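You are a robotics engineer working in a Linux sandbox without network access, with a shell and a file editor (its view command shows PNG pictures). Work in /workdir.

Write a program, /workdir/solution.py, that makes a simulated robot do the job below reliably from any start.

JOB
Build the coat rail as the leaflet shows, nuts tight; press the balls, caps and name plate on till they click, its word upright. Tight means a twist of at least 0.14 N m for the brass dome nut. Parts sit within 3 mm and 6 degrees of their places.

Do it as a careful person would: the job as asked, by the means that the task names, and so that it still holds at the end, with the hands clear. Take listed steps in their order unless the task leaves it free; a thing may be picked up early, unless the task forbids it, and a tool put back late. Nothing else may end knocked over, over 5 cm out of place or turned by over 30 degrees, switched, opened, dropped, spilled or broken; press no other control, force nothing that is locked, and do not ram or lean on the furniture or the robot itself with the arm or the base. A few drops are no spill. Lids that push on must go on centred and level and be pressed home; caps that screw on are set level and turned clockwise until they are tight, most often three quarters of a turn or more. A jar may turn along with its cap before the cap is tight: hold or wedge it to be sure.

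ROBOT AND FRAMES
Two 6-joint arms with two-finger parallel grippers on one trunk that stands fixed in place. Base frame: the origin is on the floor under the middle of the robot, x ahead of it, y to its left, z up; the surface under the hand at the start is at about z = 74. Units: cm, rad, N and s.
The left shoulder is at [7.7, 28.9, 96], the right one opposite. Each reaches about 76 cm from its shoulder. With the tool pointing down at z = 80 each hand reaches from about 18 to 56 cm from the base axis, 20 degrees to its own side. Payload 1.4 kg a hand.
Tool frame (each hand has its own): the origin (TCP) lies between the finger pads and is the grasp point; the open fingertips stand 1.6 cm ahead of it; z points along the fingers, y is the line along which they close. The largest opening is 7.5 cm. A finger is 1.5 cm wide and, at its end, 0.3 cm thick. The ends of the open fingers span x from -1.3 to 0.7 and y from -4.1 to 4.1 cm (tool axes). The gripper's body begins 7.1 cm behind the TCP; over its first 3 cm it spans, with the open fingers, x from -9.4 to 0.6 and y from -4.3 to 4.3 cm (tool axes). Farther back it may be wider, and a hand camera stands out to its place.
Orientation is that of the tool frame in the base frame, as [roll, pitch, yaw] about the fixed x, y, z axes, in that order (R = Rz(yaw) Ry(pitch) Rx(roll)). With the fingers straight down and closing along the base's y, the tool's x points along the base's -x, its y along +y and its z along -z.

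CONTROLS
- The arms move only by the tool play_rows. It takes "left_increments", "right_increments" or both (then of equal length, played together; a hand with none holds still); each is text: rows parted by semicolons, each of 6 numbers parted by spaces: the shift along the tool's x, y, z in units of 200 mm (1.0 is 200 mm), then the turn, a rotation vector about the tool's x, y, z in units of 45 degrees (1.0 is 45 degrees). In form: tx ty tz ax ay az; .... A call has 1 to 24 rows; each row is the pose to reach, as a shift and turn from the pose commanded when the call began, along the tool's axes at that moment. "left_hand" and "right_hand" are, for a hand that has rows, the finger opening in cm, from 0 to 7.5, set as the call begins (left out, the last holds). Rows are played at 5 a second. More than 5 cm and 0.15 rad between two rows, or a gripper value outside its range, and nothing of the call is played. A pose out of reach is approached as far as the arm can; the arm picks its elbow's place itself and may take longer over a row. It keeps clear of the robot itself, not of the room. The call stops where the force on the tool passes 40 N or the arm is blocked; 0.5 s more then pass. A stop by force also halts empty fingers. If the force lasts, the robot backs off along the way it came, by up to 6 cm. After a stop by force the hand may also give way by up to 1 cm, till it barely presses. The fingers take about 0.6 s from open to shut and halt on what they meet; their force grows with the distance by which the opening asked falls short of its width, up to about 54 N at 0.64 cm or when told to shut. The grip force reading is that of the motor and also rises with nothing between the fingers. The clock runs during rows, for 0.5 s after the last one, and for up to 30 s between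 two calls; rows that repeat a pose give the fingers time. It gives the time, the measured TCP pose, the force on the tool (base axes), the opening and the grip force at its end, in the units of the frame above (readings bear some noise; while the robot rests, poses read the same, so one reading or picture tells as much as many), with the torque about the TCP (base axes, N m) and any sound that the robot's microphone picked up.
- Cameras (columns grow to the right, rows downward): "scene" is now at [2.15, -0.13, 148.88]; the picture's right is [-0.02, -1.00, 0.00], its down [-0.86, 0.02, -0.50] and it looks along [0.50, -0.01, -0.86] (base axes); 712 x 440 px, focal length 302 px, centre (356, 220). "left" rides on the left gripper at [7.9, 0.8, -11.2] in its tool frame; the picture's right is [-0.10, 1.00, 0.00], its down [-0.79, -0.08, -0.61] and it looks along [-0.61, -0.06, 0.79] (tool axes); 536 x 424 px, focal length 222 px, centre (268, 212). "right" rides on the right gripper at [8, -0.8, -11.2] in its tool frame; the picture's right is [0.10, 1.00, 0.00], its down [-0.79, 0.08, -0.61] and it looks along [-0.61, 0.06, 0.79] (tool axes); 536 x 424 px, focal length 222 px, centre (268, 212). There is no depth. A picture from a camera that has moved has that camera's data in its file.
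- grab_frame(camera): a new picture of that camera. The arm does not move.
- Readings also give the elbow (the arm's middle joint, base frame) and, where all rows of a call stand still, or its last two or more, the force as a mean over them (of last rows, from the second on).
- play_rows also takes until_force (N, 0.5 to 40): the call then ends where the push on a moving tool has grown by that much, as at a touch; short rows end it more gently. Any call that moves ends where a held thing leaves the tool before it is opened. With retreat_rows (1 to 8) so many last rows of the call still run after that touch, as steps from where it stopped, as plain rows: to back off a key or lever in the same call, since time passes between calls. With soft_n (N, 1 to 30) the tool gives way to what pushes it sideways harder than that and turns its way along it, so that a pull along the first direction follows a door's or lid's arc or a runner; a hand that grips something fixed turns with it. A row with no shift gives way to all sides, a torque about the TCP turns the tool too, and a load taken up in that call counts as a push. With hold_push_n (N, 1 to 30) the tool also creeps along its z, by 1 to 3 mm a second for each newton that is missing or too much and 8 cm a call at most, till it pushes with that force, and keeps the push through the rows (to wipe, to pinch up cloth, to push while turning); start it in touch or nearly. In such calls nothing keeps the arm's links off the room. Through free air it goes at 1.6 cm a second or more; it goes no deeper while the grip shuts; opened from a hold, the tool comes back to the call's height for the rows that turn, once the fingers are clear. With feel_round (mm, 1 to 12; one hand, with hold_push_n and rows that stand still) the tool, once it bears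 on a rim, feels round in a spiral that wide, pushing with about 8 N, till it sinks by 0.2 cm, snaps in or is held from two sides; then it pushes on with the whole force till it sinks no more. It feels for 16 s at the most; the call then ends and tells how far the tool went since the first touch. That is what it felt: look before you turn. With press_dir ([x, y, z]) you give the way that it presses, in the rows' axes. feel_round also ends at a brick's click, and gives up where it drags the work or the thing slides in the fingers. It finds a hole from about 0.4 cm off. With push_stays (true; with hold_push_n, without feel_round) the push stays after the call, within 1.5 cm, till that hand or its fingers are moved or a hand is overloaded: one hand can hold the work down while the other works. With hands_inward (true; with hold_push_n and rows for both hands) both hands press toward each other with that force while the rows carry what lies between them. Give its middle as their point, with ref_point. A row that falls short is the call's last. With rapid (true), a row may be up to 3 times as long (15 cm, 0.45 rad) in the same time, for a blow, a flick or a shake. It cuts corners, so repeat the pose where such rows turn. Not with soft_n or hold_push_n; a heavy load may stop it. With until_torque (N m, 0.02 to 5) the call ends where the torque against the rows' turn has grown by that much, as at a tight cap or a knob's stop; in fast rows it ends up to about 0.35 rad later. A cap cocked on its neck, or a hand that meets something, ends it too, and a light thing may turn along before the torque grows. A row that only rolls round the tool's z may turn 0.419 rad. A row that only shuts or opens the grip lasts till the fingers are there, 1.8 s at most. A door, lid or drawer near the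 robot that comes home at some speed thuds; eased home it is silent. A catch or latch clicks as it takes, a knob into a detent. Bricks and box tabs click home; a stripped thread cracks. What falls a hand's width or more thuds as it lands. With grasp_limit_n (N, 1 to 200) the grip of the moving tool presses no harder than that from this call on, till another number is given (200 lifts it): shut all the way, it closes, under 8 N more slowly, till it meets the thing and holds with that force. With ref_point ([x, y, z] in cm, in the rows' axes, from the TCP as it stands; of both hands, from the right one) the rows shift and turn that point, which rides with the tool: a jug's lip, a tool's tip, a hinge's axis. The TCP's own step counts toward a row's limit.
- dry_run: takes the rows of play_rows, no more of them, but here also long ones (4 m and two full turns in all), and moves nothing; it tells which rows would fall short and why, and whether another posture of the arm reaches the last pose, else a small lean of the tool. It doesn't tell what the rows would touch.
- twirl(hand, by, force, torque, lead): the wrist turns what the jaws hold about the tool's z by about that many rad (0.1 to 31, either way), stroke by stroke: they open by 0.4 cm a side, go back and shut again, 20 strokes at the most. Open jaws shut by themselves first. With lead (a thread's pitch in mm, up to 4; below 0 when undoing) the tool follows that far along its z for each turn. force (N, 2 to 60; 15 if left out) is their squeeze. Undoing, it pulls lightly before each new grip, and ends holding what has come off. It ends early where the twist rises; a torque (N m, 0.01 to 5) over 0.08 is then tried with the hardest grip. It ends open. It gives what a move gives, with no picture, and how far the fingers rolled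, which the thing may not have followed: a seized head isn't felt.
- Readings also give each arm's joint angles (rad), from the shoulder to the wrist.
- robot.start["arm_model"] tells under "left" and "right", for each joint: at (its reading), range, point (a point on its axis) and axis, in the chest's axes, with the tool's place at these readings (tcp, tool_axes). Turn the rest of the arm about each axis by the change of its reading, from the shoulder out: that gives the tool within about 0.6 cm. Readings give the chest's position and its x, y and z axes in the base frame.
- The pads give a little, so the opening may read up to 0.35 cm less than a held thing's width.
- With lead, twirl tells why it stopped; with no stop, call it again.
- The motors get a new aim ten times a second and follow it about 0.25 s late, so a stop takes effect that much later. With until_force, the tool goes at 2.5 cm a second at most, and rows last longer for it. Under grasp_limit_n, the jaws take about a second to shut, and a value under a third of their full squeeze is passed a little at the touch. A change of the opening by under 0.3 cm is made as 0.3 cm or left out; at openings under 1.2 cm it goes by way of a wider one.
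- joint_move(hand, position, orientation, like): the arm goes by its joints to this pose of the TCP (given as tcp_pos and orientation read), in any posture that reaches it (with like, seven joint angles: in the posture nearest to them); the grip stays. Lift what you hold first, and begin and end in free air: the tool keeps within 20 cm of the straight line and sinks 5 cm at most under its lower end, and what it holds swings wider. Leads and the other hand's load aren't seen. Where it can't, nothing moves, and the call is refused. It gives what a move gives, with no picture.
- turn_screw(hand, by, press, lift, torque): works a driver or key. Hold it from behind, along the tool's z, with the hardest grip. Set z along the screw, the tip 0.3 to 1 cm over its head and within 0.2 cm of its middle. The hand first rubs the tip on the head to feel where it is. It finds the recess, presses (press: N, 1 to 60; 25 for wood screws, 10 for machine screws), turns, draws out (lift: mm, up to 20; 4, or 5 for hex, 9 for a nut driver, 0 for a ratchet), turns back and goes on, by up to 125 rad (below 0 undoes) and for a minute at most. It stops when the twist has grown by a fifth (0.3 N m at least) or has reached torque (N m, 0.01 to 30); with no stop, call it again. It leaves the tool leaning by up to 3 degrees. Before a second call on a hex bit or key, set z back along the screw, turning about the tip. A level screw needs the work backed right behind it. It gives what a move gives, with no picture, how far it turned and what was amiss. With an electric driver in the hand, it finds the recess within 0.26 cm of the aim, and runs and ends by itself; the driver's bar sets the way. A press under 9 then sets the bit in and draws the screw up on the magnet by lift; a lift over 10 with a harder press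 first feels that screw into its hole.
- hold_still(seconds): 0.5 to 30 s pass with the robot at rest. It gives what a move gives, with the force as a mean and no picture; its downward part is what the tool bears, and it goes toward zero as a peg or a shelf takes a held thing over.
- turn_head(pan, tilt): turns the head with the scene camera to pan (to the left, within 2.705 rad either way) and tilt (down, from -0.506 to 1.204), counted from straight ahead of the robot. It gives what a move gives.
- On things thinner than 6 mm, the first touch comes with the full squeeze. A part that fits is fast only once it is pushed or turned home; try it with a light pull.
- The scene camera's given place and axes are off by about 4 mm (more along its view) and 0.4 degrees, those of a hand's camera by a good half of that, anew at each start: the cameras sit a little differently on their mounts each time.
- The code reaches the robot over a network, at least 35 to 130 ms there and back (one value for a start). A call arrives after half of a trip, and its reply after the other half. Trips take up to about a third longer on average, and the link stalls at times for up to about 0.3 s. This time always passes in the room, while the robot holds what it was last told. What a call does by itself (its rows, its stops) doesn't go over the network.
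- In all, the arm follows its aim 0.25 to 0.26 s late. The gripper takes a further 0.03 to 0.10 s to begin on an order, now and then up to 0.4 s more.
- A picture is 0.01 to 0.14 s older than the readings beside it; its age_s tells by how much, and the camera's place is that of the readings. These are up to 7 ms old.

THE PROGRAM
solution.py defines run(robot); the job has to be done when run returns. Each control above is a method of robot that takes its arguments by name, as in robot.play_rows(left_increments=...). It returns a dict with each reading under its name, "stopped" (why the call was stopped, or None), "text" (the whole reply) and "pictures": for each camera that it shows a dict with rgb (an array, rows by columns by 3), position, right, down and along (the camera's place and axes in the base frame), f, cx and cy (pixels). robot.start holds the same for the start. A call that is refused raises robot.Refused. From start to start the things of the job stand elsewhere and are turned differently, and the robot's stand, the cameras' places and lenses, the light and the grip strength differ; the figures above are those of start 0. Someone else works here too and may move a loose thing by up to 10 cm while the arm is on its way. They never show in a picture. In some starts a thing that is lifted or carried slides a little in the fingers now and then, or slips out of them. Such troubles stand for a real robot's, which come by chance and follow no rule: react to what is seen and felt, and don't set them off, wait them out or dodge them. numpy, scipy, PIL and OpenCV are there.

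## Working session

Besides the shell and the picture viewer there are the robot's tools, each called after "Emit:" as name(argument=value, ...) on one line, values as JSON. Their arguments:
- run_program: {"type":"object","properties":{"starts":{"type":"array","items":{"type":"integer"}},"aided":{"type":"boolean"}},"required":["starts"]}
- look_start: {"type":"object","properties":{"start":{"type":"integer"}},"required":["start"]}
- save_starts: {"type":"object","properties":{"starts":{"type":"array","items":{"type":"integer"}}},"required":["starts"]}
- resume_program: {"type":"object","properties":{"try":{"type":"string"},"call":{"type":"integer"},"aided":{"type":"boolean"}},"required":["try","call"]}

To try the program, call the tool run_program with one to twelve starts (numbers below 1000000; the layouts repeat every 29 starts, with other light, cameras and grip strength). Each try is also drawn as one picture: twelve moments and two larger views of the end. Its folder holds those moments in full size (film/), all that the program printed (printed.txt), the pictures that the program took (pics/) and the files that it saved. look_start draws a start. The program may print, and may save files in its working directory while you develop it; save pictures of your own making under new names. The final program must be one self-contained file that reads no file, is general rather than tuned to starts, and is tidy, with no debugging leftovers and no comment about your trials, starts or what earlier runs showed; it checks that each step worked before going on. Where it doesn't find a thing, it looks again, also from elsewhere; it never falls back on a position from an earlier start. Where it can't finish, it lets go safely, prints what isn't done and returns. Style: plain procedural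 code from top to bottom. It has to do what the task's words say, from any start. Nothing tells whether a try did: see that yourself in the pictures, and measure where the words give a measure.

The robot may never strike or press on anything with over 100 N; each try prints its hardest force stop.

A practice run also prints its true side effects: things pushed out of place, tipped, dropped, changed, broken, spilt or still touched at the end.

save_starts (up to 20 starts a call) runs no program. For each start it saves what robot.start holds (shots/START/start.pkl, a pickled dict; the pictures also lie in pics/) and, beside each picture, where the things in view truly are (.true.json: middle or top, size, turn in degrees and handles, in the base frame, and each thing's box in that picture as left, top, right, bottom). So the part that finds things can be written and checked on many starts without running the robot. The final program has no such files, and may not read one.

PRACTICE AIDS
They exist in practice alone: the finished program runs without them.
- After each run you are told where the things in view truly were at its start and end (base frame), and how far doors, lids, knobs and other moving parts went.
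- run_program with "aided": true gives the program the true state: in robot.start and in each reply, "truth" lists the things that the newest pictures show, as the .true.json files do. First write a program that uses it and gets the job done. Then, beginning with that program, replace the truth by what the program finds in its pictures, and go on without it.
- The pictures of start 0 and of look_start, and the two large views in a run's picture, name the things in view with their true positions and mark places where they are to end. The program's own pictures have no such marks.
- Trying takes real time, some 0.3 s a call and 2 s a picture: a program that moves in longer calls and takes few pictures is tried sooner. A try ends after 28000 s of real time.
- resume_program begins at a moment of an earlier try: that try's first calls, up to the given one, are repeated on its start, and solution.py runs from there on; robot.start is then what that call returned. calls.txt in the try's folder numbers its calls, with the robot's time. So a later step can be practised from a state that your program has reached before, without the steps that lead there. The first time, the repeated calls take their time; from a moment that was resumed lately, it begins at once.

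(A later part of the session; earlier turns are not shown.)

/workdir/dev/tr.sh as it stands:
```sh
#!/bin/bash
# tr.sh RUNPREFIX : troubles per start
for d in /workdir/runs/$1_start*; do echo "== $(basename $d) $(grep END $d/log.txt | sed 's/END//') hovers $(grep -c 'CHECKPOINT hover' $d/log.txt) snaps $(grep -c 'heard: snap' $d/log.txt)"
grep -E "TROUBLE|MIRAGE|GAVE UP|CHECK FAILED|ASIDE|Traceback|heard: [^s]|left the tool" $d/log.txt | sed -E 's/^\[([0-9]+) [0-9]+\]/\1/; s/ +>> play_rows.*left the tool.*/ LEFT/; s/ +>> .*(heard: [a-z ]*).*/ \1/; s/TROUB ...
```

Emit:
run_program(starts=[210,575,524,500,531,560,517,535,512,567,223,225], aided=false)

```text
start 210: the program ran to its end; ended at 2393 s after 1497 calls; force stops 0; side effects: none; picture: runs/048_start210/film.png
truly, at the start (base frame, cm): red back plate middle [28.5, 17.9, 75.7], turned -92.0 degrees; swan neck hook middle [25.1, 44.2, 77.3], turned -77.0 degrees; yellow back plate middle [28.9, 31.9, 75.7], turned -92.0 degrees; green back plate middle [28.2, 10.9, 75.7], turned -92.0 degrees; blue back plate middle [28.7, 24.9, 75.7], turned -92.0 degrees; swan neck hook middle [69.2, 56.2, 77.3], turned -119.0 degrees; brass dome nut middle [57.6, 5.0, 74.9], turned 109.0 degrees; white ball middle [38.3, -25.3, 75.0], turned -137.0 degrees; brass dome nut middle [44.2, -22.6, 74.9], turned -114.0 degrees; white ball middle [30.1, -6.1, 75.0], turned -49.0 degrees; brass dome nut middle [53.9, -15.6, 75.7], turned 78.0 degrees; white ball middle [40.2, -8.1, 76.0], turned 111.0 degrees; brass dome nut middle [28.9, 15.0, 75.4], turned 143.0 degrees; white ball middle [57.9, -1.9, 75.0], turned -68.0 degrees; copper cover cap middle [46.1, -15.3, 76.3], turned -87.0 degrees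; copper cover cap middle [51.2, -3.8, 76.3], turned -87.0 degrees
truly, at the end (base frame, cm): red back plate middle [44.7, 39.5, 76.8], turned -90.0 degrees; swan neck hook middle [43.1, 39.4, 80.3], turned -89.0 degrees; yellow back plate middle [44.6, 31.5, 76.8], turned -90.0 degrees; swan neck hook middle [43.2, 18.5, 80.3], turned -89.0 degrees; green back plate middle [44.7, 18.5, 76.8], turned -90.0 degrees; swan neck hook middle [43.2, 10.5, 80.3], turned -91.0 degrees; blue back plate middle [44.7, 10.4, 76.8], turned -90.0 degrees; swan neck hook middle [43.2, 31.5, 80.3], turned -90.0 degrees; brass dome nut middle [45.8, 18.5, 78.3], turned 52.0 degrees; white ball middle [41.6, 10.5, 84.0], turned -7.0 degrees; brass dome nut middle [45.8, 39.5, 78.3], turned 9.0 degrees; white ball middle [41.6, 31.5, 84.0], turned -18.0 degrees; brass dome nut middle [45.8, 31.5, 78.3], turned -59.0 degrees; white ball middle [41.6, 18.4, 84.0], turned -37.0 degrees; brass dome nut middle [45.8, 10.5, 78.3], turned 49.0 degrees; white ball middle [41.5, 39.4, 84.0], turned -58.0 degrees
The coat rail is built.

start 575: the program ran to its end; ended at 2323 s after 1433 calls; force stops 0; side effects: none; picture: runs/048_start575/film.png
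truly, at the start (base frame, cm): red back plate middle [27.0, 24.9, 75.7], turned -97.0 degrees; swan neck hook middle [54.5, 36.4, 77.3], turned 176.0 degrees; yellow back plate middle [28.7, 38.8, 75.7], turned -97.0 degrees; green back plate middle [26.2, 17.9, 75.7], turned -97.0 degrees; swan neck hook middle [47.3, 52.9, 77.3], turned -99.0 degrees; blue back plate middle [27.9, 31.8, 75.7], turned -97.0 degrees; swan neck hook middle [43.6, 63.0, 77.3], turned -75.0 degrees; brass dome nut middle [28.4, -3.8, 74.9], turned 127.0 degrees; white ball middle [58.1, -15.2, 75.0], turned 27.0 degrees; brass dome nut middle [20.7, 6.7, 74.9], turned 8.0 degrees; white ball middle [46.8, -29.3, 75.0], turned -67.0 degrees; brass dome nut middle [26.7, -20.3, 74.9], turned -78.0 degrees; white ball middle [30.4, 23.0, 76.9], turned -143.0 degrees; brass dome nut middle [24.7, 23.0, 76.6], turned 180.0 degrees; white ball middle [54.6, -9.4, 75.0], turned 89.0 degrees; copper cover cap middle [44.3, -21.1, 76.3], turned -90.0 degrees
truly, at the end (base frame, cm): red back plate middle [44.6, 34.5, 76.8], turned -89.0 degrees; swan neck hook middle [43.2, 34.5, 80.3], turned -89.0 degrees; yellow back plate middle [44.6, 26.5, 76.8], turned -89.0 degrees; swan neck hook middle [43.2, 13.5, 80.3], turned -90.0 degrees; green back plate middle [44.6, 13.5, 76.8], turned -90.0 degrees; swan neck hook middle [43.1, 26.5, 80.3], turned -90.0 degrees; blue back plate middle [44.6, 5.5, 76.8], turned -89.0 degrees; swan neck hook middle [43.1, 5.5, 80.3], turned -90.0 degrees; brass dome nut middle [45.8, 26.5, 78.3], turned 156.0 degrees; white ball middle [41.5, 13.5, 84.0], turned 107.0 degrees; brass dome nut middle [45.8, 34.5, 78.3], turned -22.0 degrees; white ball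 middle [41.5, 5.5, 84.0], turned 83.0 degrees; brass dome nut middle [45.8, 13.5, 78.3], turned -97.0 degrees; white ball middle [41.5, 34.5, 84.0], turned -123.0 degrees; white ball middle [41.5, 26.5, 84.0], turned 50.0 degrees; copper cover cap middle [44.0, 0.8, 77.2], turned -23.0 degrees
The coat rail is built.

start 524: the program ran to its end; ended at 2514 s after 1526 calls; force stops 0; side effects: none; picture: runs/048_start524/film.png
truly, at the start (base frame, cm): red back plate middle [27.7, 26.7, 75.7], turned -91.0 degrees; swan neck hook middle [64.2, 68.9, 77.3], turned -170.0 degrees; yellow back plate middle [27.9, 40.7, 75.7], turned -91.0 degrees; swan neck hook middle [44.0, 61.0, 77.3], turned -21.0 degrees; green back plate middle [27.6, 19.7, 75.7], turned -91.0 degrees; swan neck hook middle [29.0, 49.3, 77.3], turned -85.0 degrees; blue back plate middle [27.8, 33.7, 75.7], turned -91.0 degrees; swan neck hook middle [55.1, 66.6, 77.3], turned -78.0 degrees; brass dome nut middle [34.4, -11.3, 74.9], turned -39.0 degrees; white ball middle [27.2, -4.1, 75.0], turned 124.0 degrees; brass dome nut middle [19.1, 21.9, 74.9], turned -130.0 degrees; white ball middle [31.1, 5.0, 75.1], turned 64.0 degrees; brass dome nut middle [25.5, 0.9, 74.9], turned -132.0 degrees; white ball middle [44.8, -7.3, 76.0], turned 173.0 degrees; brass dome nut middle [52.9, -5.5, 75.7], turned 98.0 degrees; white ball middle [21.0, -3.1, 75.0], turned 64.0 degrees
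truly, at the end (base frame, cm): red back plate middle [44.7, 44.5, 76.8], turned -90.0 degrees; swan neck hook middle [43.2, 15.5, 80.3], turned -91.0 degrees; yellow back plate middle [44.6, 36.5, 76.8], turned -90.0 degrees; swan neck hook middle [43.2, 44.5, 80.3], turned -91.0 degrees; green back plate middle [44.6, 23.5, 76.8], turned -90.0 degrees; swan neck hook middle [43.1, 36.5, 80.3], turned -90.0 degrees; blue back plate middle [44.7, 15.5, 76.8], turned -90.0 degrees; swan neck hook middle [43.1, 23.6, 80.3], turned -89.0 degrees; brass dome nut middle [45.8, 23.5, 78.3], turned 174.0 degrees; white ball middle [41.5, 23.5, 84.0], turned -131.0 degrees; brass dome nut middle [45.8, 15.5, 78.3], turned -86.0 degrees; white ball middle [41.6, 44.5, 84.0], turned -113.0 degrees; brass dome nut middle [45.9, 44.5, 78.3], turned -10.0 degrees; white ball middle [41.5, 36.6, 84.0], turned 50.0 degrees; brass dome nut middle [45.8, 36.5, 78.3], turned -88.0 degrees; white ball middle [41.6, 15.6, 84.0], turned -98.0 degrees
The coat rail is built.

start 500: the program ran to its end; ended at 2889 s after 1693 calls; force stops 0; side effects: none; picture: runs/048_start500/film.png
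truly, at the start (base frame, cm): red back plate middle [28.5, 17.9, 75.7], turned -92.0 degrees; swan neck hook middle [25.1, 44.2, 77.3], turned -77.0 degrees; yellow back plate middle [28.9, 31.9, 75.7], turned -92.0 degrees; green back plate middle [28.2, 10.9, 75.7], turned -92.0 degrees; blue back plate middle [28.7, 24.9, 75.7], turned -92.0 degrees; swan neck hook middle [69.2, 56.2, 77.3], turned -119.0 degrees; brass dome nut middle [57.6, 5.0, 74.9], turned 109.0 degrees; white ball middle [38.3, -25.3, 75.0], turned -137.0 degrees; brass dome nut middle [44.2, -22.6, 74.9], turned -114.0 degrees; white ball middle [30.1, -6.1, 75.0], turned -49.0 degrees; brass dome nut middle [53.9, -15.6, 75.7], turned 78.0 degrees; white ball middle [40.2, -8.1, 76.0], turned 111.0 degrees; brass dome nut middle [28.9, 15.0, 75.4], turned 143.0 degrees; white ball middle [57.9, -1.9, 75.0], turned -68.0 degrees; copper cover cap middle [46.1, -15.3, 76.3], turned -87.0 degrees; copper cover cap middle [51.2, -3.8, 76.3], turned -87.0 degrees
truly, at the end (base frame, cm): red back plate middle [44.6, 39.5, 76.8], turned -90.0 degrees; swan neck hook middle [43.2, 39.4, 80.3], turned -90.0 degrees; yellow back plate middle [44.6, 31.4, 76.8], turned -90.0 degrees; swan neck hook middle [43.2, 10.5, 80.3], turned -90.0 degrees; green back plate middle [44.7, 18.4, 76.8], turned -90.0 degrees; swan neck hook middle [43.2, 18.4, 80.3], turned -90.0 degrees; blue back plate middle [44.6, 10.5, 76.8], turned -90.0 degrees; swan neck hook middle [43.2, 31.5, 80.3], turned -90.0 degrees; brass dome nut middle [45.8, 39.5, 78.3], turned -149.0 degrees; white ball middle [41.5, 10.5, 84.0], turned -7.0 degrees; brass dome nut middle [45.8, 31.5, 78.3], turned 67.0 degrees;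 white ball middle [41.5, 31.5, 84.0], turned -49.0 degrees; white ball middle [41.5, 18.4, 84.0], turned -165.0 degrees; brass dome nut middle [45.8, 18.5, 78.3], turned -43.0 degrees; white ball middle [41.5, 39.4, 84.0], turned -119.0 degrees; copper cover cap middle [44.0, 5.8, 77.2], turned 12.0 degrees
The coat rail is built.

start 531: the program ran to its end; ended at 4018 s after 2677 calls; force stops 0; side effects: none; picture: runs/048_start531/film.png
truly, at the start (base frame, cm): red back plate middle [48.0, 10.5, 75.7], turned -90.0 degrees; swan neck hook middle [57.6, 38.1, 77.3], turned -90.0 degrees; yellow back plate middle [48.0, 24.5, 75.7], turned -90.0 degrees; swan neck hook middle [79.7, 41.4, 77.3], turned 12.0 degrees; green back plate middle [48.0, 3.5, 75.7], turned -90.0 degrees; swan neck hook middle [73.5, 42.2, 77.3], turned 16.0 degrees; blue back plate middle [48.0, 17.5, 75.7], turned -90.0 degrees; swan neck hook middle [62.2, 49.4, 77.3], turned 71.0 degrees; brass dome nut middle [41.8, -15.6, 74.9], turned -138.0 degrees; white ball middle [43.5, -6.9, 75.0], turned -169.0 degrees; brass dome nut middle [66.2, -28.8, 75.7], turned -125.0 degrees; white ball middle [47.3, -3.8, 75.0], turned 89.0 degrees; brass dome nut middle [75.1, -31.7, 74.9], turned 73.0 degrees; white ball middle [52.8, -10.3, 75.0], turned -160.0 degrees; brass dome nut middle [40.7, 0.5, 74.9], turned -44.0 degrees; white ball middle [51.0, -26.1, 75.9], turned -138.0 degrees
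truly, at the end (base frame, cm): red back plate middle [64.6, 24.6, 76.8], turned -91.0 degrees; swan neck hook middle [63.1, 24.5, 80.3], turned -90.0 degrees; yellow back plate middle [64.7, 16.6, 76.8], turned -91.0 degrees; swan neck hook middle [63.2, 3.5, 80.3], turned -90.0 degrees; green back plate middle [64.7, 3.5, 76.8], turned -90.0 degrees; swan neck hook middle [63.2, 16.6, 80.3], turned -90.0 degrees; blue back plate middle [64.7, -4.4, 76.8], turned -89.0 degrees; swan neck hook middle [63.2, -4.4, 80.3], turned -90.0 degrees; white ball middle [61.6, 3.5, 84.0], turned -139.0 degrees; brass dome nut middle [65.9, 3.5, 78.3], turned -10.0 degrees; white ball middle [61.5, 24.5, 84.0], turned 119.0 degrees; brass dome nut middle [65.8, -4.5, 78.3], turned 67.0 degrees; white ball middle [61.6, 16.6, 84.0], turned -119.0 degrees; brass dome nut middle [65.9, 24.5, 78.3], turned -74.0 degrees; white ball middle [61.6, -4.4, 84.0], turned -137.0 degrees; copper cover cap middle [64.0, -9.2, 77.2], turned -26.0 degrees
The coat rail is built.

start 560: the program ran to its end; ended at 4634 s after 2883 calls; force stops 0; side effects: none; picture: runs/048_start560/film.png
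truly, at the start (base frame, cm): red back plate middle [48.0, 10.5, 75.7], turned -90.0 degrees; swan neck hook middle [57.6, 38.1, 77.3], turned -90.0 degrees; yellow back plate middle [48.0, 24.5, 75.7], turned -90.0 degrees; swan neck hook middle [79.7, 41.4, 77.3], turned 12.0 degrees; green back plate middle [48.0, 3.5, 75.7], turned -90.0 degrees; swan neck hook middle [73.5, 42.2, 77.3], turned 16.0 degrees; blue back plate middle [48.0, 17.5, 75.7], turned -90.0 degrees; swan neck hook middle [62.2, 49.4, 77.3], turned 71.0 degrees; brass dome nut middle [41.8, -15.6, 74.9], turned -138.0 degrees; white ball middle [43.5, -6.9, 75.0], turned -169.0 degrees; brass dome nut middle [66.2, -28.8, 75.7], turned -125.0 degrees; white ball middle [47.3, -3.8, 75.0], turned 89.0 degrees; brass dome nut middle [75.1, -31.7, 74.9], turned 73.0 degrees; white ball middle [52.8, -10.3, 75.0], turned -160.0 degrees; brass dome nut middle [40.7, 0.5, 74.9], turned -44.0 degrees; white ball middle [51.0, -26.1, 75.9], turned -138.0 degrees
truly, at the end (base frame, cm): red back plate middle [64.6, 24.5, 76.8], turned -90.0 degrees; swan neck hook middle [63.1, 24.4, 80.3], turned -89.0 degrees; yellow back plate middle [64.6, 16.5, 76.8], turned -90.0 degrees; swan neck hook middle [63.2, 16.5, 80.3], turned -90.0 degrees; green back plate middle [64.7, 3.5, 76.8], turned -90.0 degrees; swan neck hook middle [63.2, -4.5, 80.3], turned -91.0 degrees; blue back plate middle [64.7, -4.5, 76.8], turned -90.0 degrees; swan neck hook middle [63.2, 3.5, 80.3], turned -91.0 degrees; brass dome nut middle [65.9, 16.5, 78.3], turned -142.0 degrees; white ball middle [61.6, 3.5, 84.0], turned -88.0 degrees; brass dome nut middle [65.8, 3.5, 78.3], turned -40.0 degrees; white ball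 middle [61.6, 16.5, 84.0], turned 69.0 degrees; brass dome nut middle [65.8, -4.5, 78.3], turned 57.0 degrees; white ball middle [61.5, 24.4, 84.0], turned -160.0 degrees; brass dome nut middle [65.9, 24.5, 78.3], turned -53.0 degrees; white ball middle [61.6, -4.5, 84.0], turned -128.0 degrees
The coat rail is built.

start 517: the program ran to its end; ended at 2546 s after 1571 calls; force stops 0; side effects: none; picture: runs/048_start517/film.png
truly, at the start (base frame, cm): red back plate middle [27.0, 24.9, 75.7], turned -97.0 degrees; swan neck hook middle [54.5, 36.4, 77.3], turned 176.0 degrees; yellow back plate middle [28.7, 38.8, 75.7], turned -97.0 degrees; green back plate middle [26.2, 17.9, 75.7], turned -97.0 degrees; swan neck hook middle [47.3, 52.9, 77.3], turned -99.0 degrees; blue back plate middle [27.9, 31.8, 75.7], turned -97.0 degrees; brass dome nut middle [28.4, -3.8, 74.9], turned 127.0 degrees; white ball middle [58.1, -15.2, 75.0], turned 27.0 degrees; brass dome nut middle [20.7, 6.7, 74.9], turned 8.0 degrees; white ball middle [46.8, -29.3, 75.0], turned -67.0 degrees; brass dome nut middle [26.7, -20.3, 74.9], turned -78.0 degrees; white ball middle [30.4, 23.0, 76.9], turned -143.0 degrees; brass dome nut middle [24.7, 23.0, 76.6], turned 180.0 degrees; white ball middle [54.6, -9.4, 75.0], turned 89.0 degrees; copper cover cap middle [44.3, -21.1, 76.3], turned -90.0 degrees; copper cover cap middle [49.9, -9.9, 76.3], turned -90.0 degrees
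truly, at the end (base frame, cm): red back plate middle [44.6, 34.5, 76.8], turned -90.0 degrees; swan neck hook middle [43.1, 26.5, 80.3], turned -90.0 degrees; yellow back plate middle [44.6, 26.6, 76.8], turned -90.0 degrees; swan neck hook middle [43.2, 5.5, 80.3], turned -89.0 degrees; green back plate middle [44.6, 13.5, 76.8], turned -89.0 degrees; swan neck hook middle [43.1, 34.5, 80.3], turned -90.0 degrees; blue back plate middle [44.6, 5.5, 76.8], turned -90.0 degrees; swan neck hook middle [43.1, 13.5, 80.3], turned -90.0 degrees; brass dome nut middle [45.8, 26.5, 78.3], turned -35.0 degrees; white ball middle [41.5, 13.5, 84.0], turned 7.0 degrees; brass dome nut middle [45.8, 34.5, 78.3], turned 53.0 degrees; white ball middle [41.5, 5.5, 84.0], turned 42.0 degrees; brass dome nut middle [45.8, 13.5, 78.3], turned 107.0 degrees; white ball middle [41.5, 34.6, 84.0], turned -82.0 degrees; brass dome nut middle [45.8, 5.5, 78.3], turned -101.0 degrees; white ball middle [41.5, 26.5, 84.0], turned 49.0 degrees
The coat rail is built.

start 535: the program ran to its end; ended at 2474 s after 1568 calls; force stops 0; side effects: none; picture: runs/048_start535/film.png
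truly, at the start (base frame, cm): red back plate middle [30.9, 21.3, 75.7], turned -89.0 degrees; swan neck hook middle [39.3, 45.0, 77.3], turned 164.0 degrees; yellow back plate middle [30.6, 35.3, 75.7], turned -89.0 degrees; green back plate middle [31.0, 14.3, 75.7], turned -89.0 degrees; swan neck hook middle [70.0, 53.3, 77.3], turned -84.0 degrees; blue back plate middle [30.8, 28.3, 75.7], turned -89.0 degrees; swan neck hook middle [47.5, 55.6, 77.3], turned 19.0 degrees; brass dome nut middle [36.3, 12.9, 75.1], turned -46.0 degrees; white ball middle [36.4, -30.7, 75.0], turned 10.0 degrees; brass dome nut middle [26.1, -4.8, 74.9], turned -23.0 degrees; white ball middle [34.4, -0.2, 75.0], turned 111.0 degrees; brass dome nut middle [36.4, 3.9, 74.9], turned -169.0 degrees; white ball middle [29.6, 2.4, 75.0], turned 25.0 degrees; brass dome nut middle [47.1, -4.4, 75.3], turned -160.0 degrees; white ball middle [34.6, -16.3, 75.9], turned 40.0 degrees; copper cover cap middle [43.2, -23.3, 76.3], turned -90.0 degrees
truly, at the end (base frame, cm): red back plate middle [49.6, 34.5, 76.8], turned -90.0 degrees; swan neck hook middle [48.1, 34.4, 80.3], turned -90.0 degrees; yellow back plate middle [49.6, 26.5, 76.8], turned -90.0 degrees; swan neck hook middle [48.2, 5.5, 80.3], turned -90.0 degrees; green back plate middle [49.6, 13.4, 76.8], turned -92.0 degrees; swan neck hook middle [48.1, 13.4, 80.3], turned -89.0 degrees; blue back plate middle [49.6, 5.4, 76.8], turned -90.0 degrees; swan neck hook middle [48.1, 26.5, 80.3], turned -90.0 degrees; white ball middle [46.5, 5.5, 84.0], turned -1.0 degrees; brass dome nut middle [50.8, 13.5, 78.3], turned 142.0 degrees; white ball middle [46.5, 26.5, 84.0], turned 15.0 degrees; brass dome nut middle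 [50.8, 34.5, 78.3], turned -20.0 degrees; white ball middle [46.5, 34.4, 84.0], turned 66.0 degrees; brass dome nut middle [50.8, 26.5, 78.3], turned -89.0 degrees; white ball middle [46.5, 13.4, 84.0], turned 49.0 degrees; copper cover cap middle [49.0, 0.8, 77.2], turned 30.0 degrees
The coat rail is built.

start 512: the program ran to its end; ended at 2410 s after 1494 calls; force stops 0; side effects: none; picture: runs/048_start512/film.png
truly, at the start (base frame, cm): red back plate middle [33.3, 18.2, 75.7], turned -81.0 degrees; yellow back plate middle [31.0, 32.0, 75.7], turned -81.0 degrees; swan neck hook middle [42.1, 49.1, 77.3], turned 101.0 degrees; green back plate middle [34.4, 11.3, 75.7], turned -81.0 degrees; swan neck hook middle [67.7, 40.0, 77.3], turned 6.0 degrees; blue back plate middle [32.1, 25.1, 75.7], turned -81.0 degrees; brass dome nut middle [27.5, -15.1, 74.9], turned -46.0 degrees; white ball middle [26.1, 0.3, 75.0], turned 150.0 degrees; brass dome nut middle [39.1, 15.0, 75.1], turned -161.0 degrees; white ball middle [58.5, -24.3, 75.9], turned 116.0 degrees; brass dome nut middle [54.2, -26.1, 75.7], turned -25.0 degrees; white ball middle [35.4, -3.3, 75.0], turned 76.0 degrees; brass dome nut middle [61.6, 3.4, 74.9], turned -91.0 degrees; white ball middle [37.4, 4.9, 75.0], turned -43.0 degrees; copper cover cap middle [50.0, -29.0, 76.3], turned -92.0 degrees; copper cover cap middle [56.1, -18.0, 76.3], turned -92.0 degrees
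truly, at the end (base frame, cm): red back plate middle [49.6, 29.5, 76.8], turned -89.0 degrees; swan neck hook middle [48.1, 0.6, 80.3], turned -90.0 degrees; yellow back plate middle [49.6, 21.5, 76.8], turned -90.0 degrees; swan neck hook middle [48.1, 21.6, 80.3], turned -91.0 degrees; green back plate middle [49.6, 8.5, 76.8], turned -90.0 degrees; swan neck hook middle [48.1, 29.5, 80.3], turned -88.0 degrees; blue back plate middle [49.6, 0.5, 76.8], turned -90.0 degrees; swan neck hook middle [48.1, 8.5, 80.3], turned -89.0 degrees; brass dome nut middle [50.8, 8.5, 78.3], turned 147.0 degrees; white ball middle [46.5, 8.5, 84.0], turned -90.0 degrees; brass dome nut middle [50.8, 21.5, 78.3], turned -36.0 degrees; white ball middle [46.4, 0.5, 84.0], turned -104.0 degrees; white ball middle [46.5, 21.6, 84.0], turned 96.0 degrees; brass dome nut middle [50.8, 29.5, 78.3], turned -22.0 degrees; white ball middle [46.5, 29.4, 84.0], turned 26.0 degrees; copper cover cap middle [49.0, -4.2, 77.2], turned -83.0 degrees
The coat rail is built.

start 567: the program ran to its end; ended at 2707 s after 1689 calls; force stops 0; side effects: none; picture: runs/048_start567/film.png
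truly, at the start (base frame, cm): red back plate middle [31.2, 21.0, 75.7], turned -101.0 degrees; swan neck hook middle [42.7, 58.6, 77.3], turned 155.0 degrees; yellow back plate middle [33.9, 34.8, 75.7], turned -101.0 degrees; swan neck hook middle [59.2, 57.1, 77.3], turned 110.0 degrees; green back plate middle [29.9, 14.2, 75.7], turned -101.0 degrees; blue back plate middle [32.5, 27.9, 75.7], turned -101.0 degrees; swan neck hook middle [29.6, 55.4, 77.3], turned -162.0 degrees; brass dome nut middle [30.5, 15.3, 76.7], turned -10.0 degrees; white ball middle [57.9, 5.2, 75.0], turned 55.0 degrees; brass dome nut middle [27.3, -2.4, 74.9], turned -175.0 degrees; white ball middle [50.1, -1.9, 75.0], turned 115.0 degrees; brass dome nut middle [61.4, -12.8, 74.9], turned 98.0 degrees; white ball middle [33.3, 3.5, 75.0], turned -112.0 degrees; brass dome nut middle [36.2, -19.1, 75.7], turned 73.0 degrees; white ball middle [34.7, -23.6, 75.0], turned -114.0 degrees; copper cover cap middle [49.9, -17.4, 76.3], turned -91.0 degrees
truly, at the end (base frame, cm): red back plate middle [49.6, 39.5, 76.8], turned -90.0 degrees; swan neck hook middle [48.2, 31.4, 80.3], turned -87.0 degrees; yellow back plate middle [49.7, 31.5, 76.8], turned -89.0 degrees; swan neck hook middle [48.1, 39.4, 80.3], turned -90.0 degrees; green back plate middle [49.7, 18.5, 76.8], turned -90.0 degrees; swan neck hook middle [48.1, 10.5, 80.3], turned -89.0 degrees; blue back plate middle [49.6, 10.5, 76.8], turned -90.0 degrees; swan neck hook middle [48.1, 18.5, 80.3], turned -90.0 degrees; white ball middle [46.5, 39.4, 84.0], turned 45.0 degrees; brass dome nut middle [50.9, 39.5, 78.3], turned 5.0 degrees; white ball middle [46.5, 18.5, 84.0], turned -156.0 degrees; brass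 dome nut middle [50.8, 18.5, 78.3], turned 51.0 degrees; white ball middle [46.6, 31.4, 84.0], turned -62.0 degrees; brass dome nut middle [50.9, 31.5, 78.3], turned -44.0 degrees; white ball middle [46.5, 10.5, 84.0], turned -175.0 degrees; copper cover cap middle [49.0, 5.8, 77.2], turned 5.0 degrees
The coat rail is built.

start 223: the program ran to its end; ended at 3902 s after 2563 calls; force stops 0; side effects: none; picture: runs/048_start223/film.png
truly, at the start (base frame, cm): red back plate middle [48.1, 15.3, 75.7], turned -80.0 degrees; swan neck hook middle [68.4, 43.3, 77.3], turned -66.0 degrees; yellow back plate middle [45.7, 29.1, 75.7], turned -80.0 degrees; swan neck hook middle [52.8, 47.3, 77.3], turned -81.0 degrees; green back plate middle [49.4, 8.4, 75.7], turned -80.0 degrees; swan neck hook middle [52.5, 40.8, 77.3], turned -89.0 degrees; blue back plate middle [46.9, 22.2, 75.7], turned -80.0 degrees; swan neck hook middle [45.2, 51.8, 77.3], turned -8.0 degrees; brass dome nut middle [47.7, -2.6, 74.9], turned 154.0 degrees; white ball middle [69.9, -34.2, 75.0], turned 80.0 degrees; brass dome nut middle [46.8, -31.2, 74.9], turned -100.0 degrees; white ball middle [57.3, -10.8, 75.0], turned 53.0 degrees; brass dome nut middle [43.2, -8.0, 74.9], turned 133.0 degrees; white ball middle [75.2, -15.7, 75.0], turned 144.0 degrees; brass dome nut middle [51.2, -33.8, 74.9], turned 0.0 degrees; white ball middle [51.2, -30.0, 75.0], turned -165.0 degrees
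truly, at the end (base frame, cm): red back plate middle [64.7, 29.5, 76.8], turned -90.0 degrees; swan neck hook middle [63.1, 29.4, 80.3], turned -88.0 degrees; yellow back plate middle [64.6, 21.5, 76.8], turned -91.0 degrees; swan neck hook middle [63.2, 8.4, 80.3], turned -90.0 degrees; green back plate middle [64.7, 8.5, 76.8], turned -91.0 degrees; swan neck hook middle [63.1, 21.5, 80.3], turned -91.0 degrees; blue back plate middle [64.7, 0.4, 76.8], turned -90.0 degrees; swan neck hook middle [63.2, 0.5, 80.3], turned -91.0 degrees; brass dome nut middle [65.9, 29.5, 78.3], turned -89.0 degrees; white ball middle [61.6, 0.5, 84.0], turned 48.0 degrees; brass dome nut middle [65.9, 8.5, 78.3], turned -53.0 degrees; white ball middle [61.5, 29.3, 84.0], turned 113.0 degrees; brass dome nut middle [65.9, 21.5, 78.3], turned 117.0 degrees; white ball middle [61.5, 21.5, 84.0], turned -123.0 degrees; brass dome nut middle [65.9, 0.5, 78.3], turned -149.0 degrees; white ball middle [61.6, 8.4, 84.0], turned 175.0 degrees
The coat rail is built.

start 225: the program ran to its end; ended at 2713 s after 1655 calls; force stops 0; side effects: none; picture: runs/048_start225/film.png
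truly, at the start (base frame, cm): red back plate middle [30.3, 15.9, 75.7], turned -86.0 degrees; swan neck hook middle [58.1, 37.5, 77.3], turned -115.0 degrees; yellow back plate middle [29.4, 29.8, 75.7], turned -86.0 degrees; swan neck hook middle [43.3, 45.4, 77.3], turned -47.0 degrees; green back plate middle [30.8, 8.9, 75.7], turned -86.0 degrees; swan neck hook middle [30.6, 40.0, 77.3], turned -135.0 degrees; blue back plate middle [29.9, 22.9, 75.7], turned -86.0 degrees; swan neck hook middle [56.0, 50.8, 77.3], turned -73.0 degrees; brass dome nut middle [31.3, -31.0, 74.9], turned -105.0 degrees; white ball middle [70.7, -27.6, 75.0], turned 134.0 degrees; brass dome nut middle [41.7, -14.8, 74.9], turned -29.0 degrees; white ball middle [36.7, -6.3, 75.0], turned 41.0 degrees; brass dome nut middle [46.9, -29.3, 76.1], turned -139.0 degrees; white ball middle [48.0, -15.2, 75.0], turned 81.0 degrees; brass dome nut middle [63.1, -16.5, 74.9], turned 98.0 degrees; white ball middle [57.8, -11.8, 75.0], turned 47.0 degrees
truly, at the end (base frame, cm): red back plate middle [49.6, 24.5, 76.8], turned -90.0 degrees; swan neck hook middle [48.1, 3.5, 80.3], turned -91.0 degrees; yellow back plate middle [49.7, 16.5, 76.8], turned -90.0 degrees; swan neck hook middle [48.2, 16.5, 80.3], turned -90.0 degrees; green back plate middle [49.6, 3.6, 76.8], turned -90.0 degrees; swan neck hook middle [48.1, -4.5, 80.3], turned -90.0 degrees; blue back plate middle [49.7, -4.5, 76.8], turned -90.0 degrees; swan neck hook middle [48.2, 24.5, 80.3], turned -90.0 degrees; brass dome nut middle [50.8, -4.5, 78.3], turned -63.0 degrees; white ball middle [46.5, 3.6, 84.0], turned 30.0 degrees; brass dome nut middle [50.9, 24.5, 78.3], turned 136.0 degrees; white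 ball middle [46.5, 24.5, 84.0], turned 165.0 degrees; brass dome nut middle [50.8, 3.5, 78.3], turned 103.0 degrees; white ball middle [46.6, 16.5, 84.0], turned 91.0 degrees; brass dome nut middle [50.9, 16.5, 78.3], turned -61.0 degrees; white ball middle [46.5, -4.5, 84.0], turned -12.0 degrees
The coat rail is built.
```

```bash
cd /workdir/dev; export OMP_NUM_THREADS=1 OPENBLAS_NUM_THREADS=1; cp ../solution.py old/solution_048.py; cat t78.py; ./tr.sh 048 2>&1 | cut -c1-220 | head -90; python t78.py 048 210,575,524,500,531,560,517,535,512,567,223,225
```

```text
from dv import *
import glob,os
ims=[]
for s in sys.argv[2].split(','):
    run='%s_start%s'%(sys.argv[1],s); load_state(run,-1)
    meta=pickle.load(open('/workdir/runs/%s/views.pkl'%run,'rb'))
    idx=[i for i,m in enumerate(meta) if m['tag']=='check' and m['camera']!='scene'][-3:]
    V=load_views(run,idx); c=apply(W.rail,[0,0,1.0])
    v=min(V,key=lambda v:-unit(v.pose[:3,3]-c)[2])
    g=-level_grid(pose(),4,9,0.04)+0; pts=apply(W.rail,g.reshape(-1,3)+[0,0,1.0]).reshape(g.shape)
    px=project(v,pts).astype(np.float32); im=cv2.remap(v.rgb,px[...,0],px[...,1],cv2.INTER_CUBIC)
    cv2.putText(im,s,(5,25),0,.9,(255,0,255),2); ims.append(im)
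save('a',ims,4)
== 048_start210 [1497 2393]  cpu 220 real 3670 hovers 20 snaps 7
123 ASIDE nut [29.083 14.916 75.45 ];326 LEFT;327 the plate has slipped ;627 LEFT;627 the arm was stopped on its way ;
== 048_start223 [2563 3902]  cpu 314 real 7037 hovers 23 snaps 7
1579 a nut has come off ;1580 the arm was stopped on its way ;
== 048_start225 [1655 2713]  cpu 228 real 4113 hovers 20 snaps 7
220 LEFT;223 the plate has slipped ;411 LEFT;411 the arm was stopped on its way ;434 LEFT;434 the arm was stopped on its way ;499 MIRAGE a hook is not where it was seen;
== 048_start500 [1693 2889]  cpu 360 real 4012 hovers 20 snaps 7
124 ASIDE nut [28.949 14.939 75.464];544 MIRAGE a hook is not where it was seen;576 MIRAGE a hook is not where it was seen;585 MIRAGE a hook is not where it was seen;614 MIRAGE a hook is not where it was seen;620 MIRAGE 
== 048_start512 [1494 2410]  cpu 186 real 3733 hovers 20 snaps 7
653 a nut has come off ;
== 048_start517 [1571 2546]  cpu 238 real 3769 hovers 19 snaps 7
102 ASIDE ball [30.503 22.998 77.013];140 ASIDE nut [24.842 23.02 76.749];447 LEFT;447 the arm was stopped on its way ;471 LEFT;471 the arm was stopped on its way ;592 LEFT;592 the arm was stopped on its way ;1316 a ball
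== 048_start524 [1526 2514]  cpu 223 real 3670 hovers 19 snaps 7
258 LEFT;258 the arm was stopped on its way ;312 LEFT;312 the arm was stopped on its way ;891 MIRAGE a nut is not where it was seen;898 MIRAGE a nut is not where it was seen;904 MIRAGE a nut is not where it was seen;910 
== 048_start531 [2677 4018]  cpu 191 real 7111 hovers 20 snaps 7
255 a plate cannot be gripped ;2295 MIRAGE a ball is not where it was seen;2313 MIRAGE a ball is not where it was seen;2364 no loose ball is to be seen ;
== 048_start535 [1568 2474]  cpu 195 real 3693 hovers 19 snaps 7
563 LEFT;564 the nut has slipped ;710 LEFT;710 the arm was stopped on its way ;869 LEFT;869 the arm was stopped on its way ;1172 LEFT;1172 the arm was stopped on its way ;
== 048_start560 [2883 4634]  cpu 314 real 8123 hovers 19 snaps 7
386 the fingers missed a hook ;555 the fingers missed a hook ;577 the fingers missed a hook ;688 a hook cannot be gripped ;741 the hook has slipped ;766 a hook cannot be gripped ;803 a hook cannot be gripped ;2823 a name
== 048_start567 [1689 2707]  cpu 209 real 3851 hovers 19 snaps 7
215 ASIDE nut [30.751 15.513 76.725];263 LEFT;264 the plate has slipped ;295 LEFT;295 the arm was stopped on its way ;1080 the nut has slipped ;1081 LEFT;
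== 048_start575 [1433 2323]  cpu 185 real 3446 hovers 19 snaps 7
93 in gather the hook has slipped ;103 ASIDE ball [30.418 22.994 76.961];140 ASIDE nut [24.798 23.03 76.681];
```

View /workdir/v/a.png

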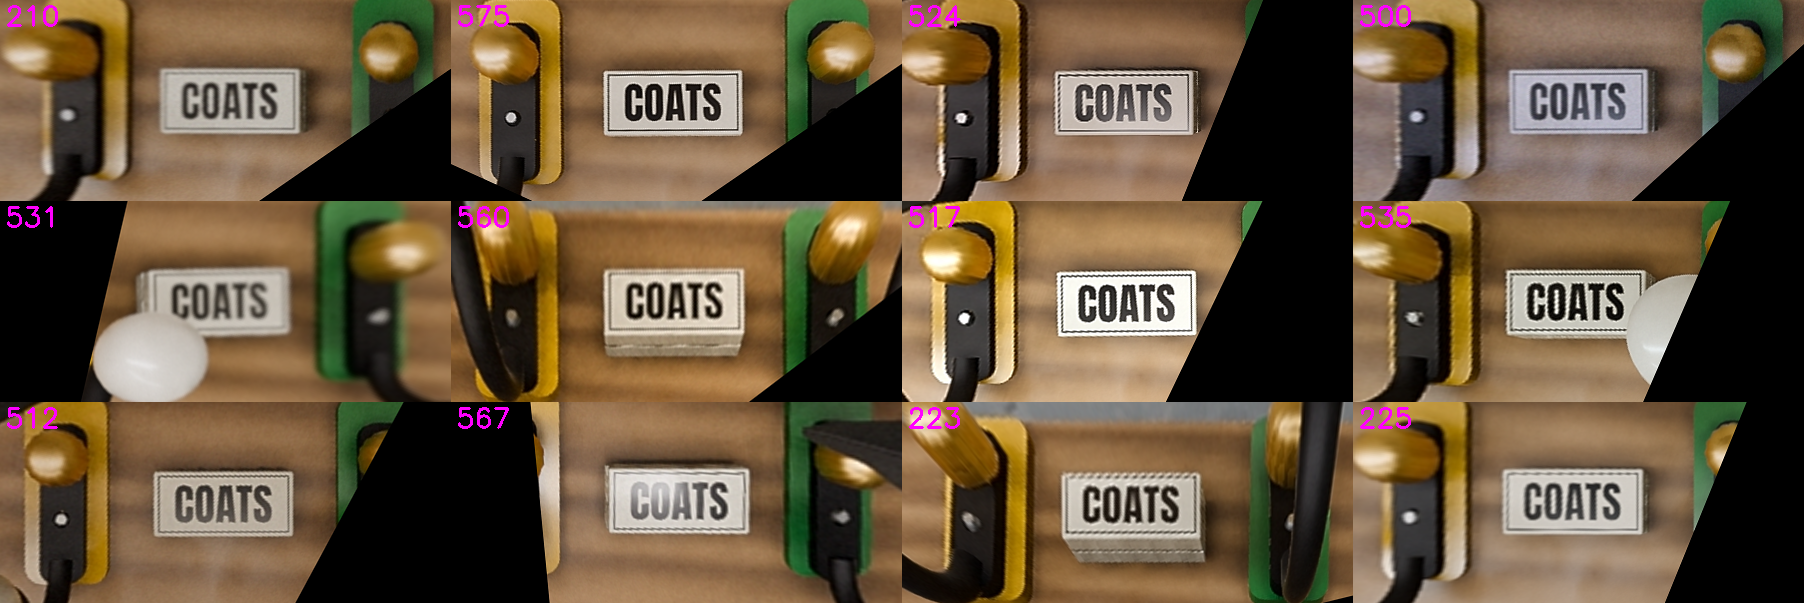

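```bash
cd /workdir/runs; grep -v "lower \|held \|hover \|rail \[\|  tap \|push \[" 048_start560/log.txt | awk -F'[][ ]' '$2>=340 && $2<=900' | cut -c1-175 | head -150
```

```text
[371 569] check hook 0 [-0.011 -0.1    0.014] [0.01  0.002 0.002] [0.511 0.587 0.512]
[371 569] CHECKPOINT done hook 0 call 371 cpu 102 real 946
[380 596] examine left hook [73.255 42.369 77.   ] -> [73.317 42.421 77.059] tilt 0 yaw 106 [0.489 0.515 0.413]
[380 596]  hook [73.317 42.421 77.059]
[380 596] plan left staged 4.263 2.700 yaw 16 pitch 60 [1.2]
[382 600]    over [ 0.064 -0.262 -0.135] 0.546
[384 602]    down [-0.057 -0.028 -0.013] [-0.6  1.   0.9]
[385 604]    shut 0.000 1.200
[386 605] TROUBLE the fingers missed a hook 
[394 620] check hook 1 [ 0.005 -0.29   0.26 ] [-0.047  0.015 -0.03 ] [0.028 0.055 0.02 ]
[404 650] examine left hook [79.27  41.412 77.   ] -> [79.647 41.606 77.042] tilt 0 yaw 104 [0.384 0.326 0.578]
[404 650]  hook [79.647 41.606 77.042]
[404 650] plan left staged 5.621 2.700 yaw 14 pitch 70 [1.2]
[406 654]    over [ 0.121 -0.242 -0.117] 0.353
[410 659]    down [-0.053  0.003 -0.092] [-0.8 -0.5 -0.3]
[411 660]    shut 1.120 1.200
[413 661]    put [49.  61.6 74. ] tilt 0 1 5.910 2.839 0.000
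[419 670]    landed [ 0.143 -0.027 -0.116] [-0.4 -0.7  2.1]
[428 685] examine left hook [49. 59. 77.] -> [49.422 59.209 76.983] tilt 0 yaw 90 [0.592 0.453 0.46 ]
[428 685]  hook [49.422 59.209 76.983]
[428 685] plan left direct 0.368 3.300 yaw 90 pitch 40 [1.8]
[436 701]    over [-0.013  0.135 -0.021] 0.514
[438 703]    down [-0.029 -0.02   0.001] [ 0.1 -1.2  0.9]
[439 704]    shut 1.690 1.800
[469 740] check hook 1 [ 0.042  0.019 -0.035] [-0.006 -0.001  0.   ] [0.491 0.41  0.443]
[469 740] CHECKPOINT done hook 1 call 469 cpu 124 real 1127
[480 775] examine left hook [71.497 44.498 74.835] -> [71.777 44.587 74.654] tilt 95 yaw -175 [0.357 0.407 0.289]
[480 775] SWEEP left hook [71.777 44.587 74.654] [-7.727 -2.071  0.   ] 0 yaw -74 pitch 15 [0.602 0.168 0.78 ] 75.148
[483 782]    at [-0.062  0.014  0.025] [0.7 0.3 0.4]
[484 786]    to [-8.226 -2.176 -0.212] [ 3.6 -0.2 -1.5]
[494 817] examine left hook [70.495 44.143 74.835] -> [70.574 44.177 74.703] tilt 95 yaw -172 [0.244 0.357 0.343]
[494 817] SWEEP left hook [70.574 44.177 74.703] [-7.727 -2.071  0.   ] 0 yaw -72 pitch 10 [0.573 0.186 0.798] 75.183
[497 826]    at [0.037 0.008 0.029] [-1.1  0.2  0.9]
[498 831]    to [-8.157 -2.178 -0.141] [ 2.   0.3 -0.2]
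[509 864] examine left hook [68.271 43.449 74.835] -> [68.519 43.59  74.727] tilt 93 yaw -173 [0.416 0.408 0.397]
[509 864] SWEEP left hook [68.519 43.59  74.727] [-5.796 -1.553  0.   ] 0 yaw -87 pitch 15 [0.578 0.032 0.816] 74.273
[512 871]    at [-0.002  0.051  0.046] [ 0.3 -0.2  0.5]
[513 875]    to [-5.951 -1.549  0.241] [ 2.5  0.  -1.3]
[523 906] examine left hook [64.274 42.417 74.835] -> [64.534 42.677 74.629] tilt 95 yaw -174 [0.266 0.328 0.277]
[523 906] SWEEP left hook [64.534 42.677 74.629] [-1.732 -1.     0.   ] 0 yaw -34 pitch 45 [0.493 0.724 0.483] 74.286
[526 914]    at [-0.014 -0.051  0.047] [-0.9  0.4  1.1]
[527 916]    to [-1.913 -1.168  0.115] [0.9 0.9 0.4]
[536 944] examine left hook [63.463 41.723 74.835] -> [63.727 41.948 74.706] tilt 92 yaw -172 [0.445 0.332 0.447]
[536 944] SWEEP left hook [63.727 41.948 74.706] [-1.414 -1.414  0.   ] 0 yaw -29 pitch 33 [0.464 0.839 0.285] 74.323
[539 951]    at [ 0.063  0.044 -0.062] [-1.6 -0.8  0. ]
[540 953]    to [-1.526 -1.648 -0.025] [1.5 1.4 0. ]
[549 980] examine left hook [62.651 40.529 74.835] -> [62.699 40.732 74.725] tilt 95 yaw -170 [0.246 0.347 0.361]
[549 980]  hook [62.699 40.732 74.725]
[549 980] plan left staged 22.425 2.450 yaw 48 pitch 37 [0.95]
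[551 984]    over [ 0.039 -0.237 -0.012] 0.331
[553 986]    down [-0.025 -0.009  0.021] [3.6 0.4 2.8]
[554 988]    shut 1.250 0.950
[555 989] TROUBLE the fingers missed a hook 
[562 1000] check hook 2 [ 0.036 -0.156  0.216] [-0.024  0.003 -0.032] [0.023 0.044 0.037]
[571 1030] examine left hook [62.651 40.279 74.835] -> [62.742 40.43  74.715] tilt 95 yaw -167 [0.327 0.382 0.343]
[571 1030]  hook [62.742 40.43  74.715]
[571 1030] plan left staged 23.027 2.450 yaw 51 pitch 37 [0.95]
[573 1036]    over [ 0.015  0.023 -0.032] 0.300
[575 1038]    down [ 0.071 -0.011  0.069] [ 2.   0.4 -0.8]
[576 1039]    shut 1.250 0.950
[577 1040] TROUBLE the fingers missed a hook 
[584 1052] check hook 2 [ 0.179 -0.155  0.181] [ 0.029  0.005 -0.025] [0.027 0.055 0.048]
[593 1080] examine left hook [62.018 49.515 77.   ] -> [62.068 49.345 77.023] tilt 0 yaw 161 [0.568 0.539 0.667]
[593 1080]  hook [62.068 49.345 77.023]
[593 1080] plan left staged 4.257 2.700 yaw 26 pitch 40 [1.2]
[595 1085]    over [-0.028  0.204 -0.015] 0.625
[597 1087]    down [ 0.001 -0.03  -0.017] [-5.1 -1.   1.2]
[598 1088]    shut 1.120 1.200
[600 1090]    put [43.  57.6 74. ] tilt 0 0 2.926 2.926 0.000
[605 1097]    landed [-0.096 -0.014 -0.091] [-0.2  0.7  4.6]
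[614 1109] examine left hook [43. 55. 77.] -> [42.75 55.12 77.07] tilt 0 yaw 90 [0.534 0.549 0.559]
[614 1109]  hook [42.75 55.12 77.07]
[614 1109] plan left direct 0.848 3.300 yaw 90 pitch 50 [1.8]
[622 1127]    over [ 0.196 -0.135 -0.111] 0.574
[624 1129]    down [ 0.042 -0.031 -0.011] [ 0.8 -1.   1.4]
[625 1130]    shut 1.690 1.800
[679 1188] check hook 2 [ 0.002 -0.071  0.002] [-0.    -0.001 -0.032] [0.57  0.408 0.686]
[679 1188] CHECKPOINT done hook 2 call 679 cpu 218 real 1649
[688 1216] examine left hook [62.865 39.882 74.835] -> [63.001 40.13  74.684] tilt 92 yaw -165 [0.392 0.454 0.473]
[688 1216]  hook [63.001 40.13  74.684]
[688 1216] TROUBLE a hook cannot be gripped 
[696 1236] check hook 3 [ 0.055 -0.304  0.596] [ 0.015 -0.054 -0.059] [0.06  0.034 0.018]
[704 1260] examine left hook [62.789 39.928 74.835] -> [63.055 40.08  74.688] tilt 95 yaw -165 [0.369 0.356 0.248]
[704 1260]  hook [63.055 40.08  74.688]
[704 1260] plan left staged 23.139 2.450 yaw -29 pitch 43 [0.95]
[706 1264]    over [-0.064  0.233 -0.094] 0.395
[708 1266]    down [0.056 0.016 0.075] [0.  0.6 1.7]
[709 1268]    shut 0.850 0.950
[711 1269]    put [47.244 43.11  75.073] tilt 95 0 8.029 8.029 0.000
[717 1276]    landed [ 0.207  0.068 -0.041] [-3.5 -1.5  4.7]
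[726 1290] examine left hook [48.    47.    74.835] -> [48.156 47.117 74.718] tilt 93 yaw -152 [0.417 0.323 0.463]
[726 1290]  hook [48.156 47.117 74.718]
[726 1290] plan left staged 9.543 2.700 yaw 118 pitch -33 [1.2]
[729 1298]    over [-0.028  0.15  -0.007] 0.507
[732 1301]    down [ 0.047 -0.003  0.04 ] [0.7 1.9 0.1]
[733 1303]    shut 1.110 1.200
[735 1304]    put [58.3   44.252 74.   ] tilt 0 0 8.058 8.058 0.000
[741 1315]    landed [-0.054  0.002 -0.388] [-0.2 -0.4 -1.4]
[741 1315] TROUBLE the hook has slipped 
[758 1340] check hook 3 [-0.042 -0.273  0.364] [ 0.008 -0.017 -0.025] [0.028 0.05  0.058]
[766 1366] examine left hook [58.291 41.663 74.835] -> [58.398 41.72  74.728] tilt 92 yaw 61 [0.51  0.266 0.423]
[766 1366]  hook [58.398 41.72  74.728]
[766 1366] TROUBLE a hook cannot be gripped 
[774 1386] check hook 3 [-0.066 -0.156  0.485] [-0.03   0.007  0.   ] [0.054 0.058 0.022]
[782 1411] examine left hook [58.291 41.658 74.835] -> [58.405 41.682 74.741] tilt 92 yaw 61 [0.269 0.419 0.436]
[782 1411]  hook [58.405 41.682 74.741]
[782 1411] plan left staged 10.343 2.700 yaw -29 pitch 42 [1.2]
[784 1416]    over [-0.042  0.017 -0.056] 0.492
[786 1418]    down [-0.08   0.027 -0.023] [-0.8  0.  -0.4]
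[787 1420]    shut 1.110 1.200
[789 1421]    put [50.6 38.  74. ] tilt 0 0 8.069 7.872 0.000
[794 1430]    landed [-0.017  0.078 -0.097] [ 2.  -1.6  2.1]
[803 1444] examine left hook [48. 38. 77.] -> [48.024 38.037 77.044] tilt 0 yaw -0 [0.556 0.581 0.506]
[803 1444]  hook [48.024 38.037 77.044]
[803 1444] TROUBLE a hook cannot be gripped 
[811 1462] check hook 3 [-0.057 -0.184  0.574] [-0.03  -0.023  0.   ] [0.053 0.035 0.044]
[819 1485] examine left hook [47.971 37.84  77.   ] -> [48.07  37.956 76.935] tilt 0 yaw -0 [0.514 0.559 0.62 ]
[819 1485]  hook [48.07  37.956 76.935]
[819 1485] plan left staged 5.979 2.700 yaw -68 pitch 50 [1.2]
[821 1488]    over [-0.057  0.173  0.022] 0.603
[823 1491]    down [ 0.035 -0.021 -0.028] [-0.4 -1.7  0.3]
[824 1492]    shut 1.130 1.200
[826 1493]    put [ 56.6 -17.   74. ] tilt 0 0 4.493 4.222 0.000
[833 1506]    landed [ 0.206 -0.251  0.095] [ 4.4 -3.   2.7]
[844 1530] examine right hook [ 54. -17.  77.] -> [ 54.377 -17.224  76.948] tilt 0 yaw -1 [0.453 0.517 0.523]
[844 1530]    neighbour nut [ 56.47  -24.254  75.658] 0.409 [0.    0.044 0.   ]
[844 1530]    neighbour nut [ 61.608 -21.354  75.585] 0.408 [0.051 0.093 0.048]
[844 1530]  hook [ 54.377 -17.224  76.948]
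[844 1530] plan right direct 1.281 3.300 yaw -1 pitch 40 [1.8]
[852 1544]    over [ 0.022 -0.058 -0.077] 0.484
[856 1548]    down [ 0.094 -0.006 -0.004] [ 0.5 -0.2  0.7]
[857 1549]    shut 1.690 1.800
[888 1581] check hook 3 [ 0.015 -0.022 -0.038] [ 0.003 -0.002  0.002] [0.515 0.479 0.59 ]
[888 1581] CHECKPOINT done hook 3 call 888 cpu 276 real 2009
[897 1598] examine left nut [40.78   0.425 74.85 ] -> [40.659  0.428 74.894] tilt 0 yaw 0 [0.629 0.636 0.603]
[897 1598]  nut [40.659  0.428 74.894]
[897 1598] plan left direct 8.421 3.640 yaw 40 pitch 30 [2.14]
```

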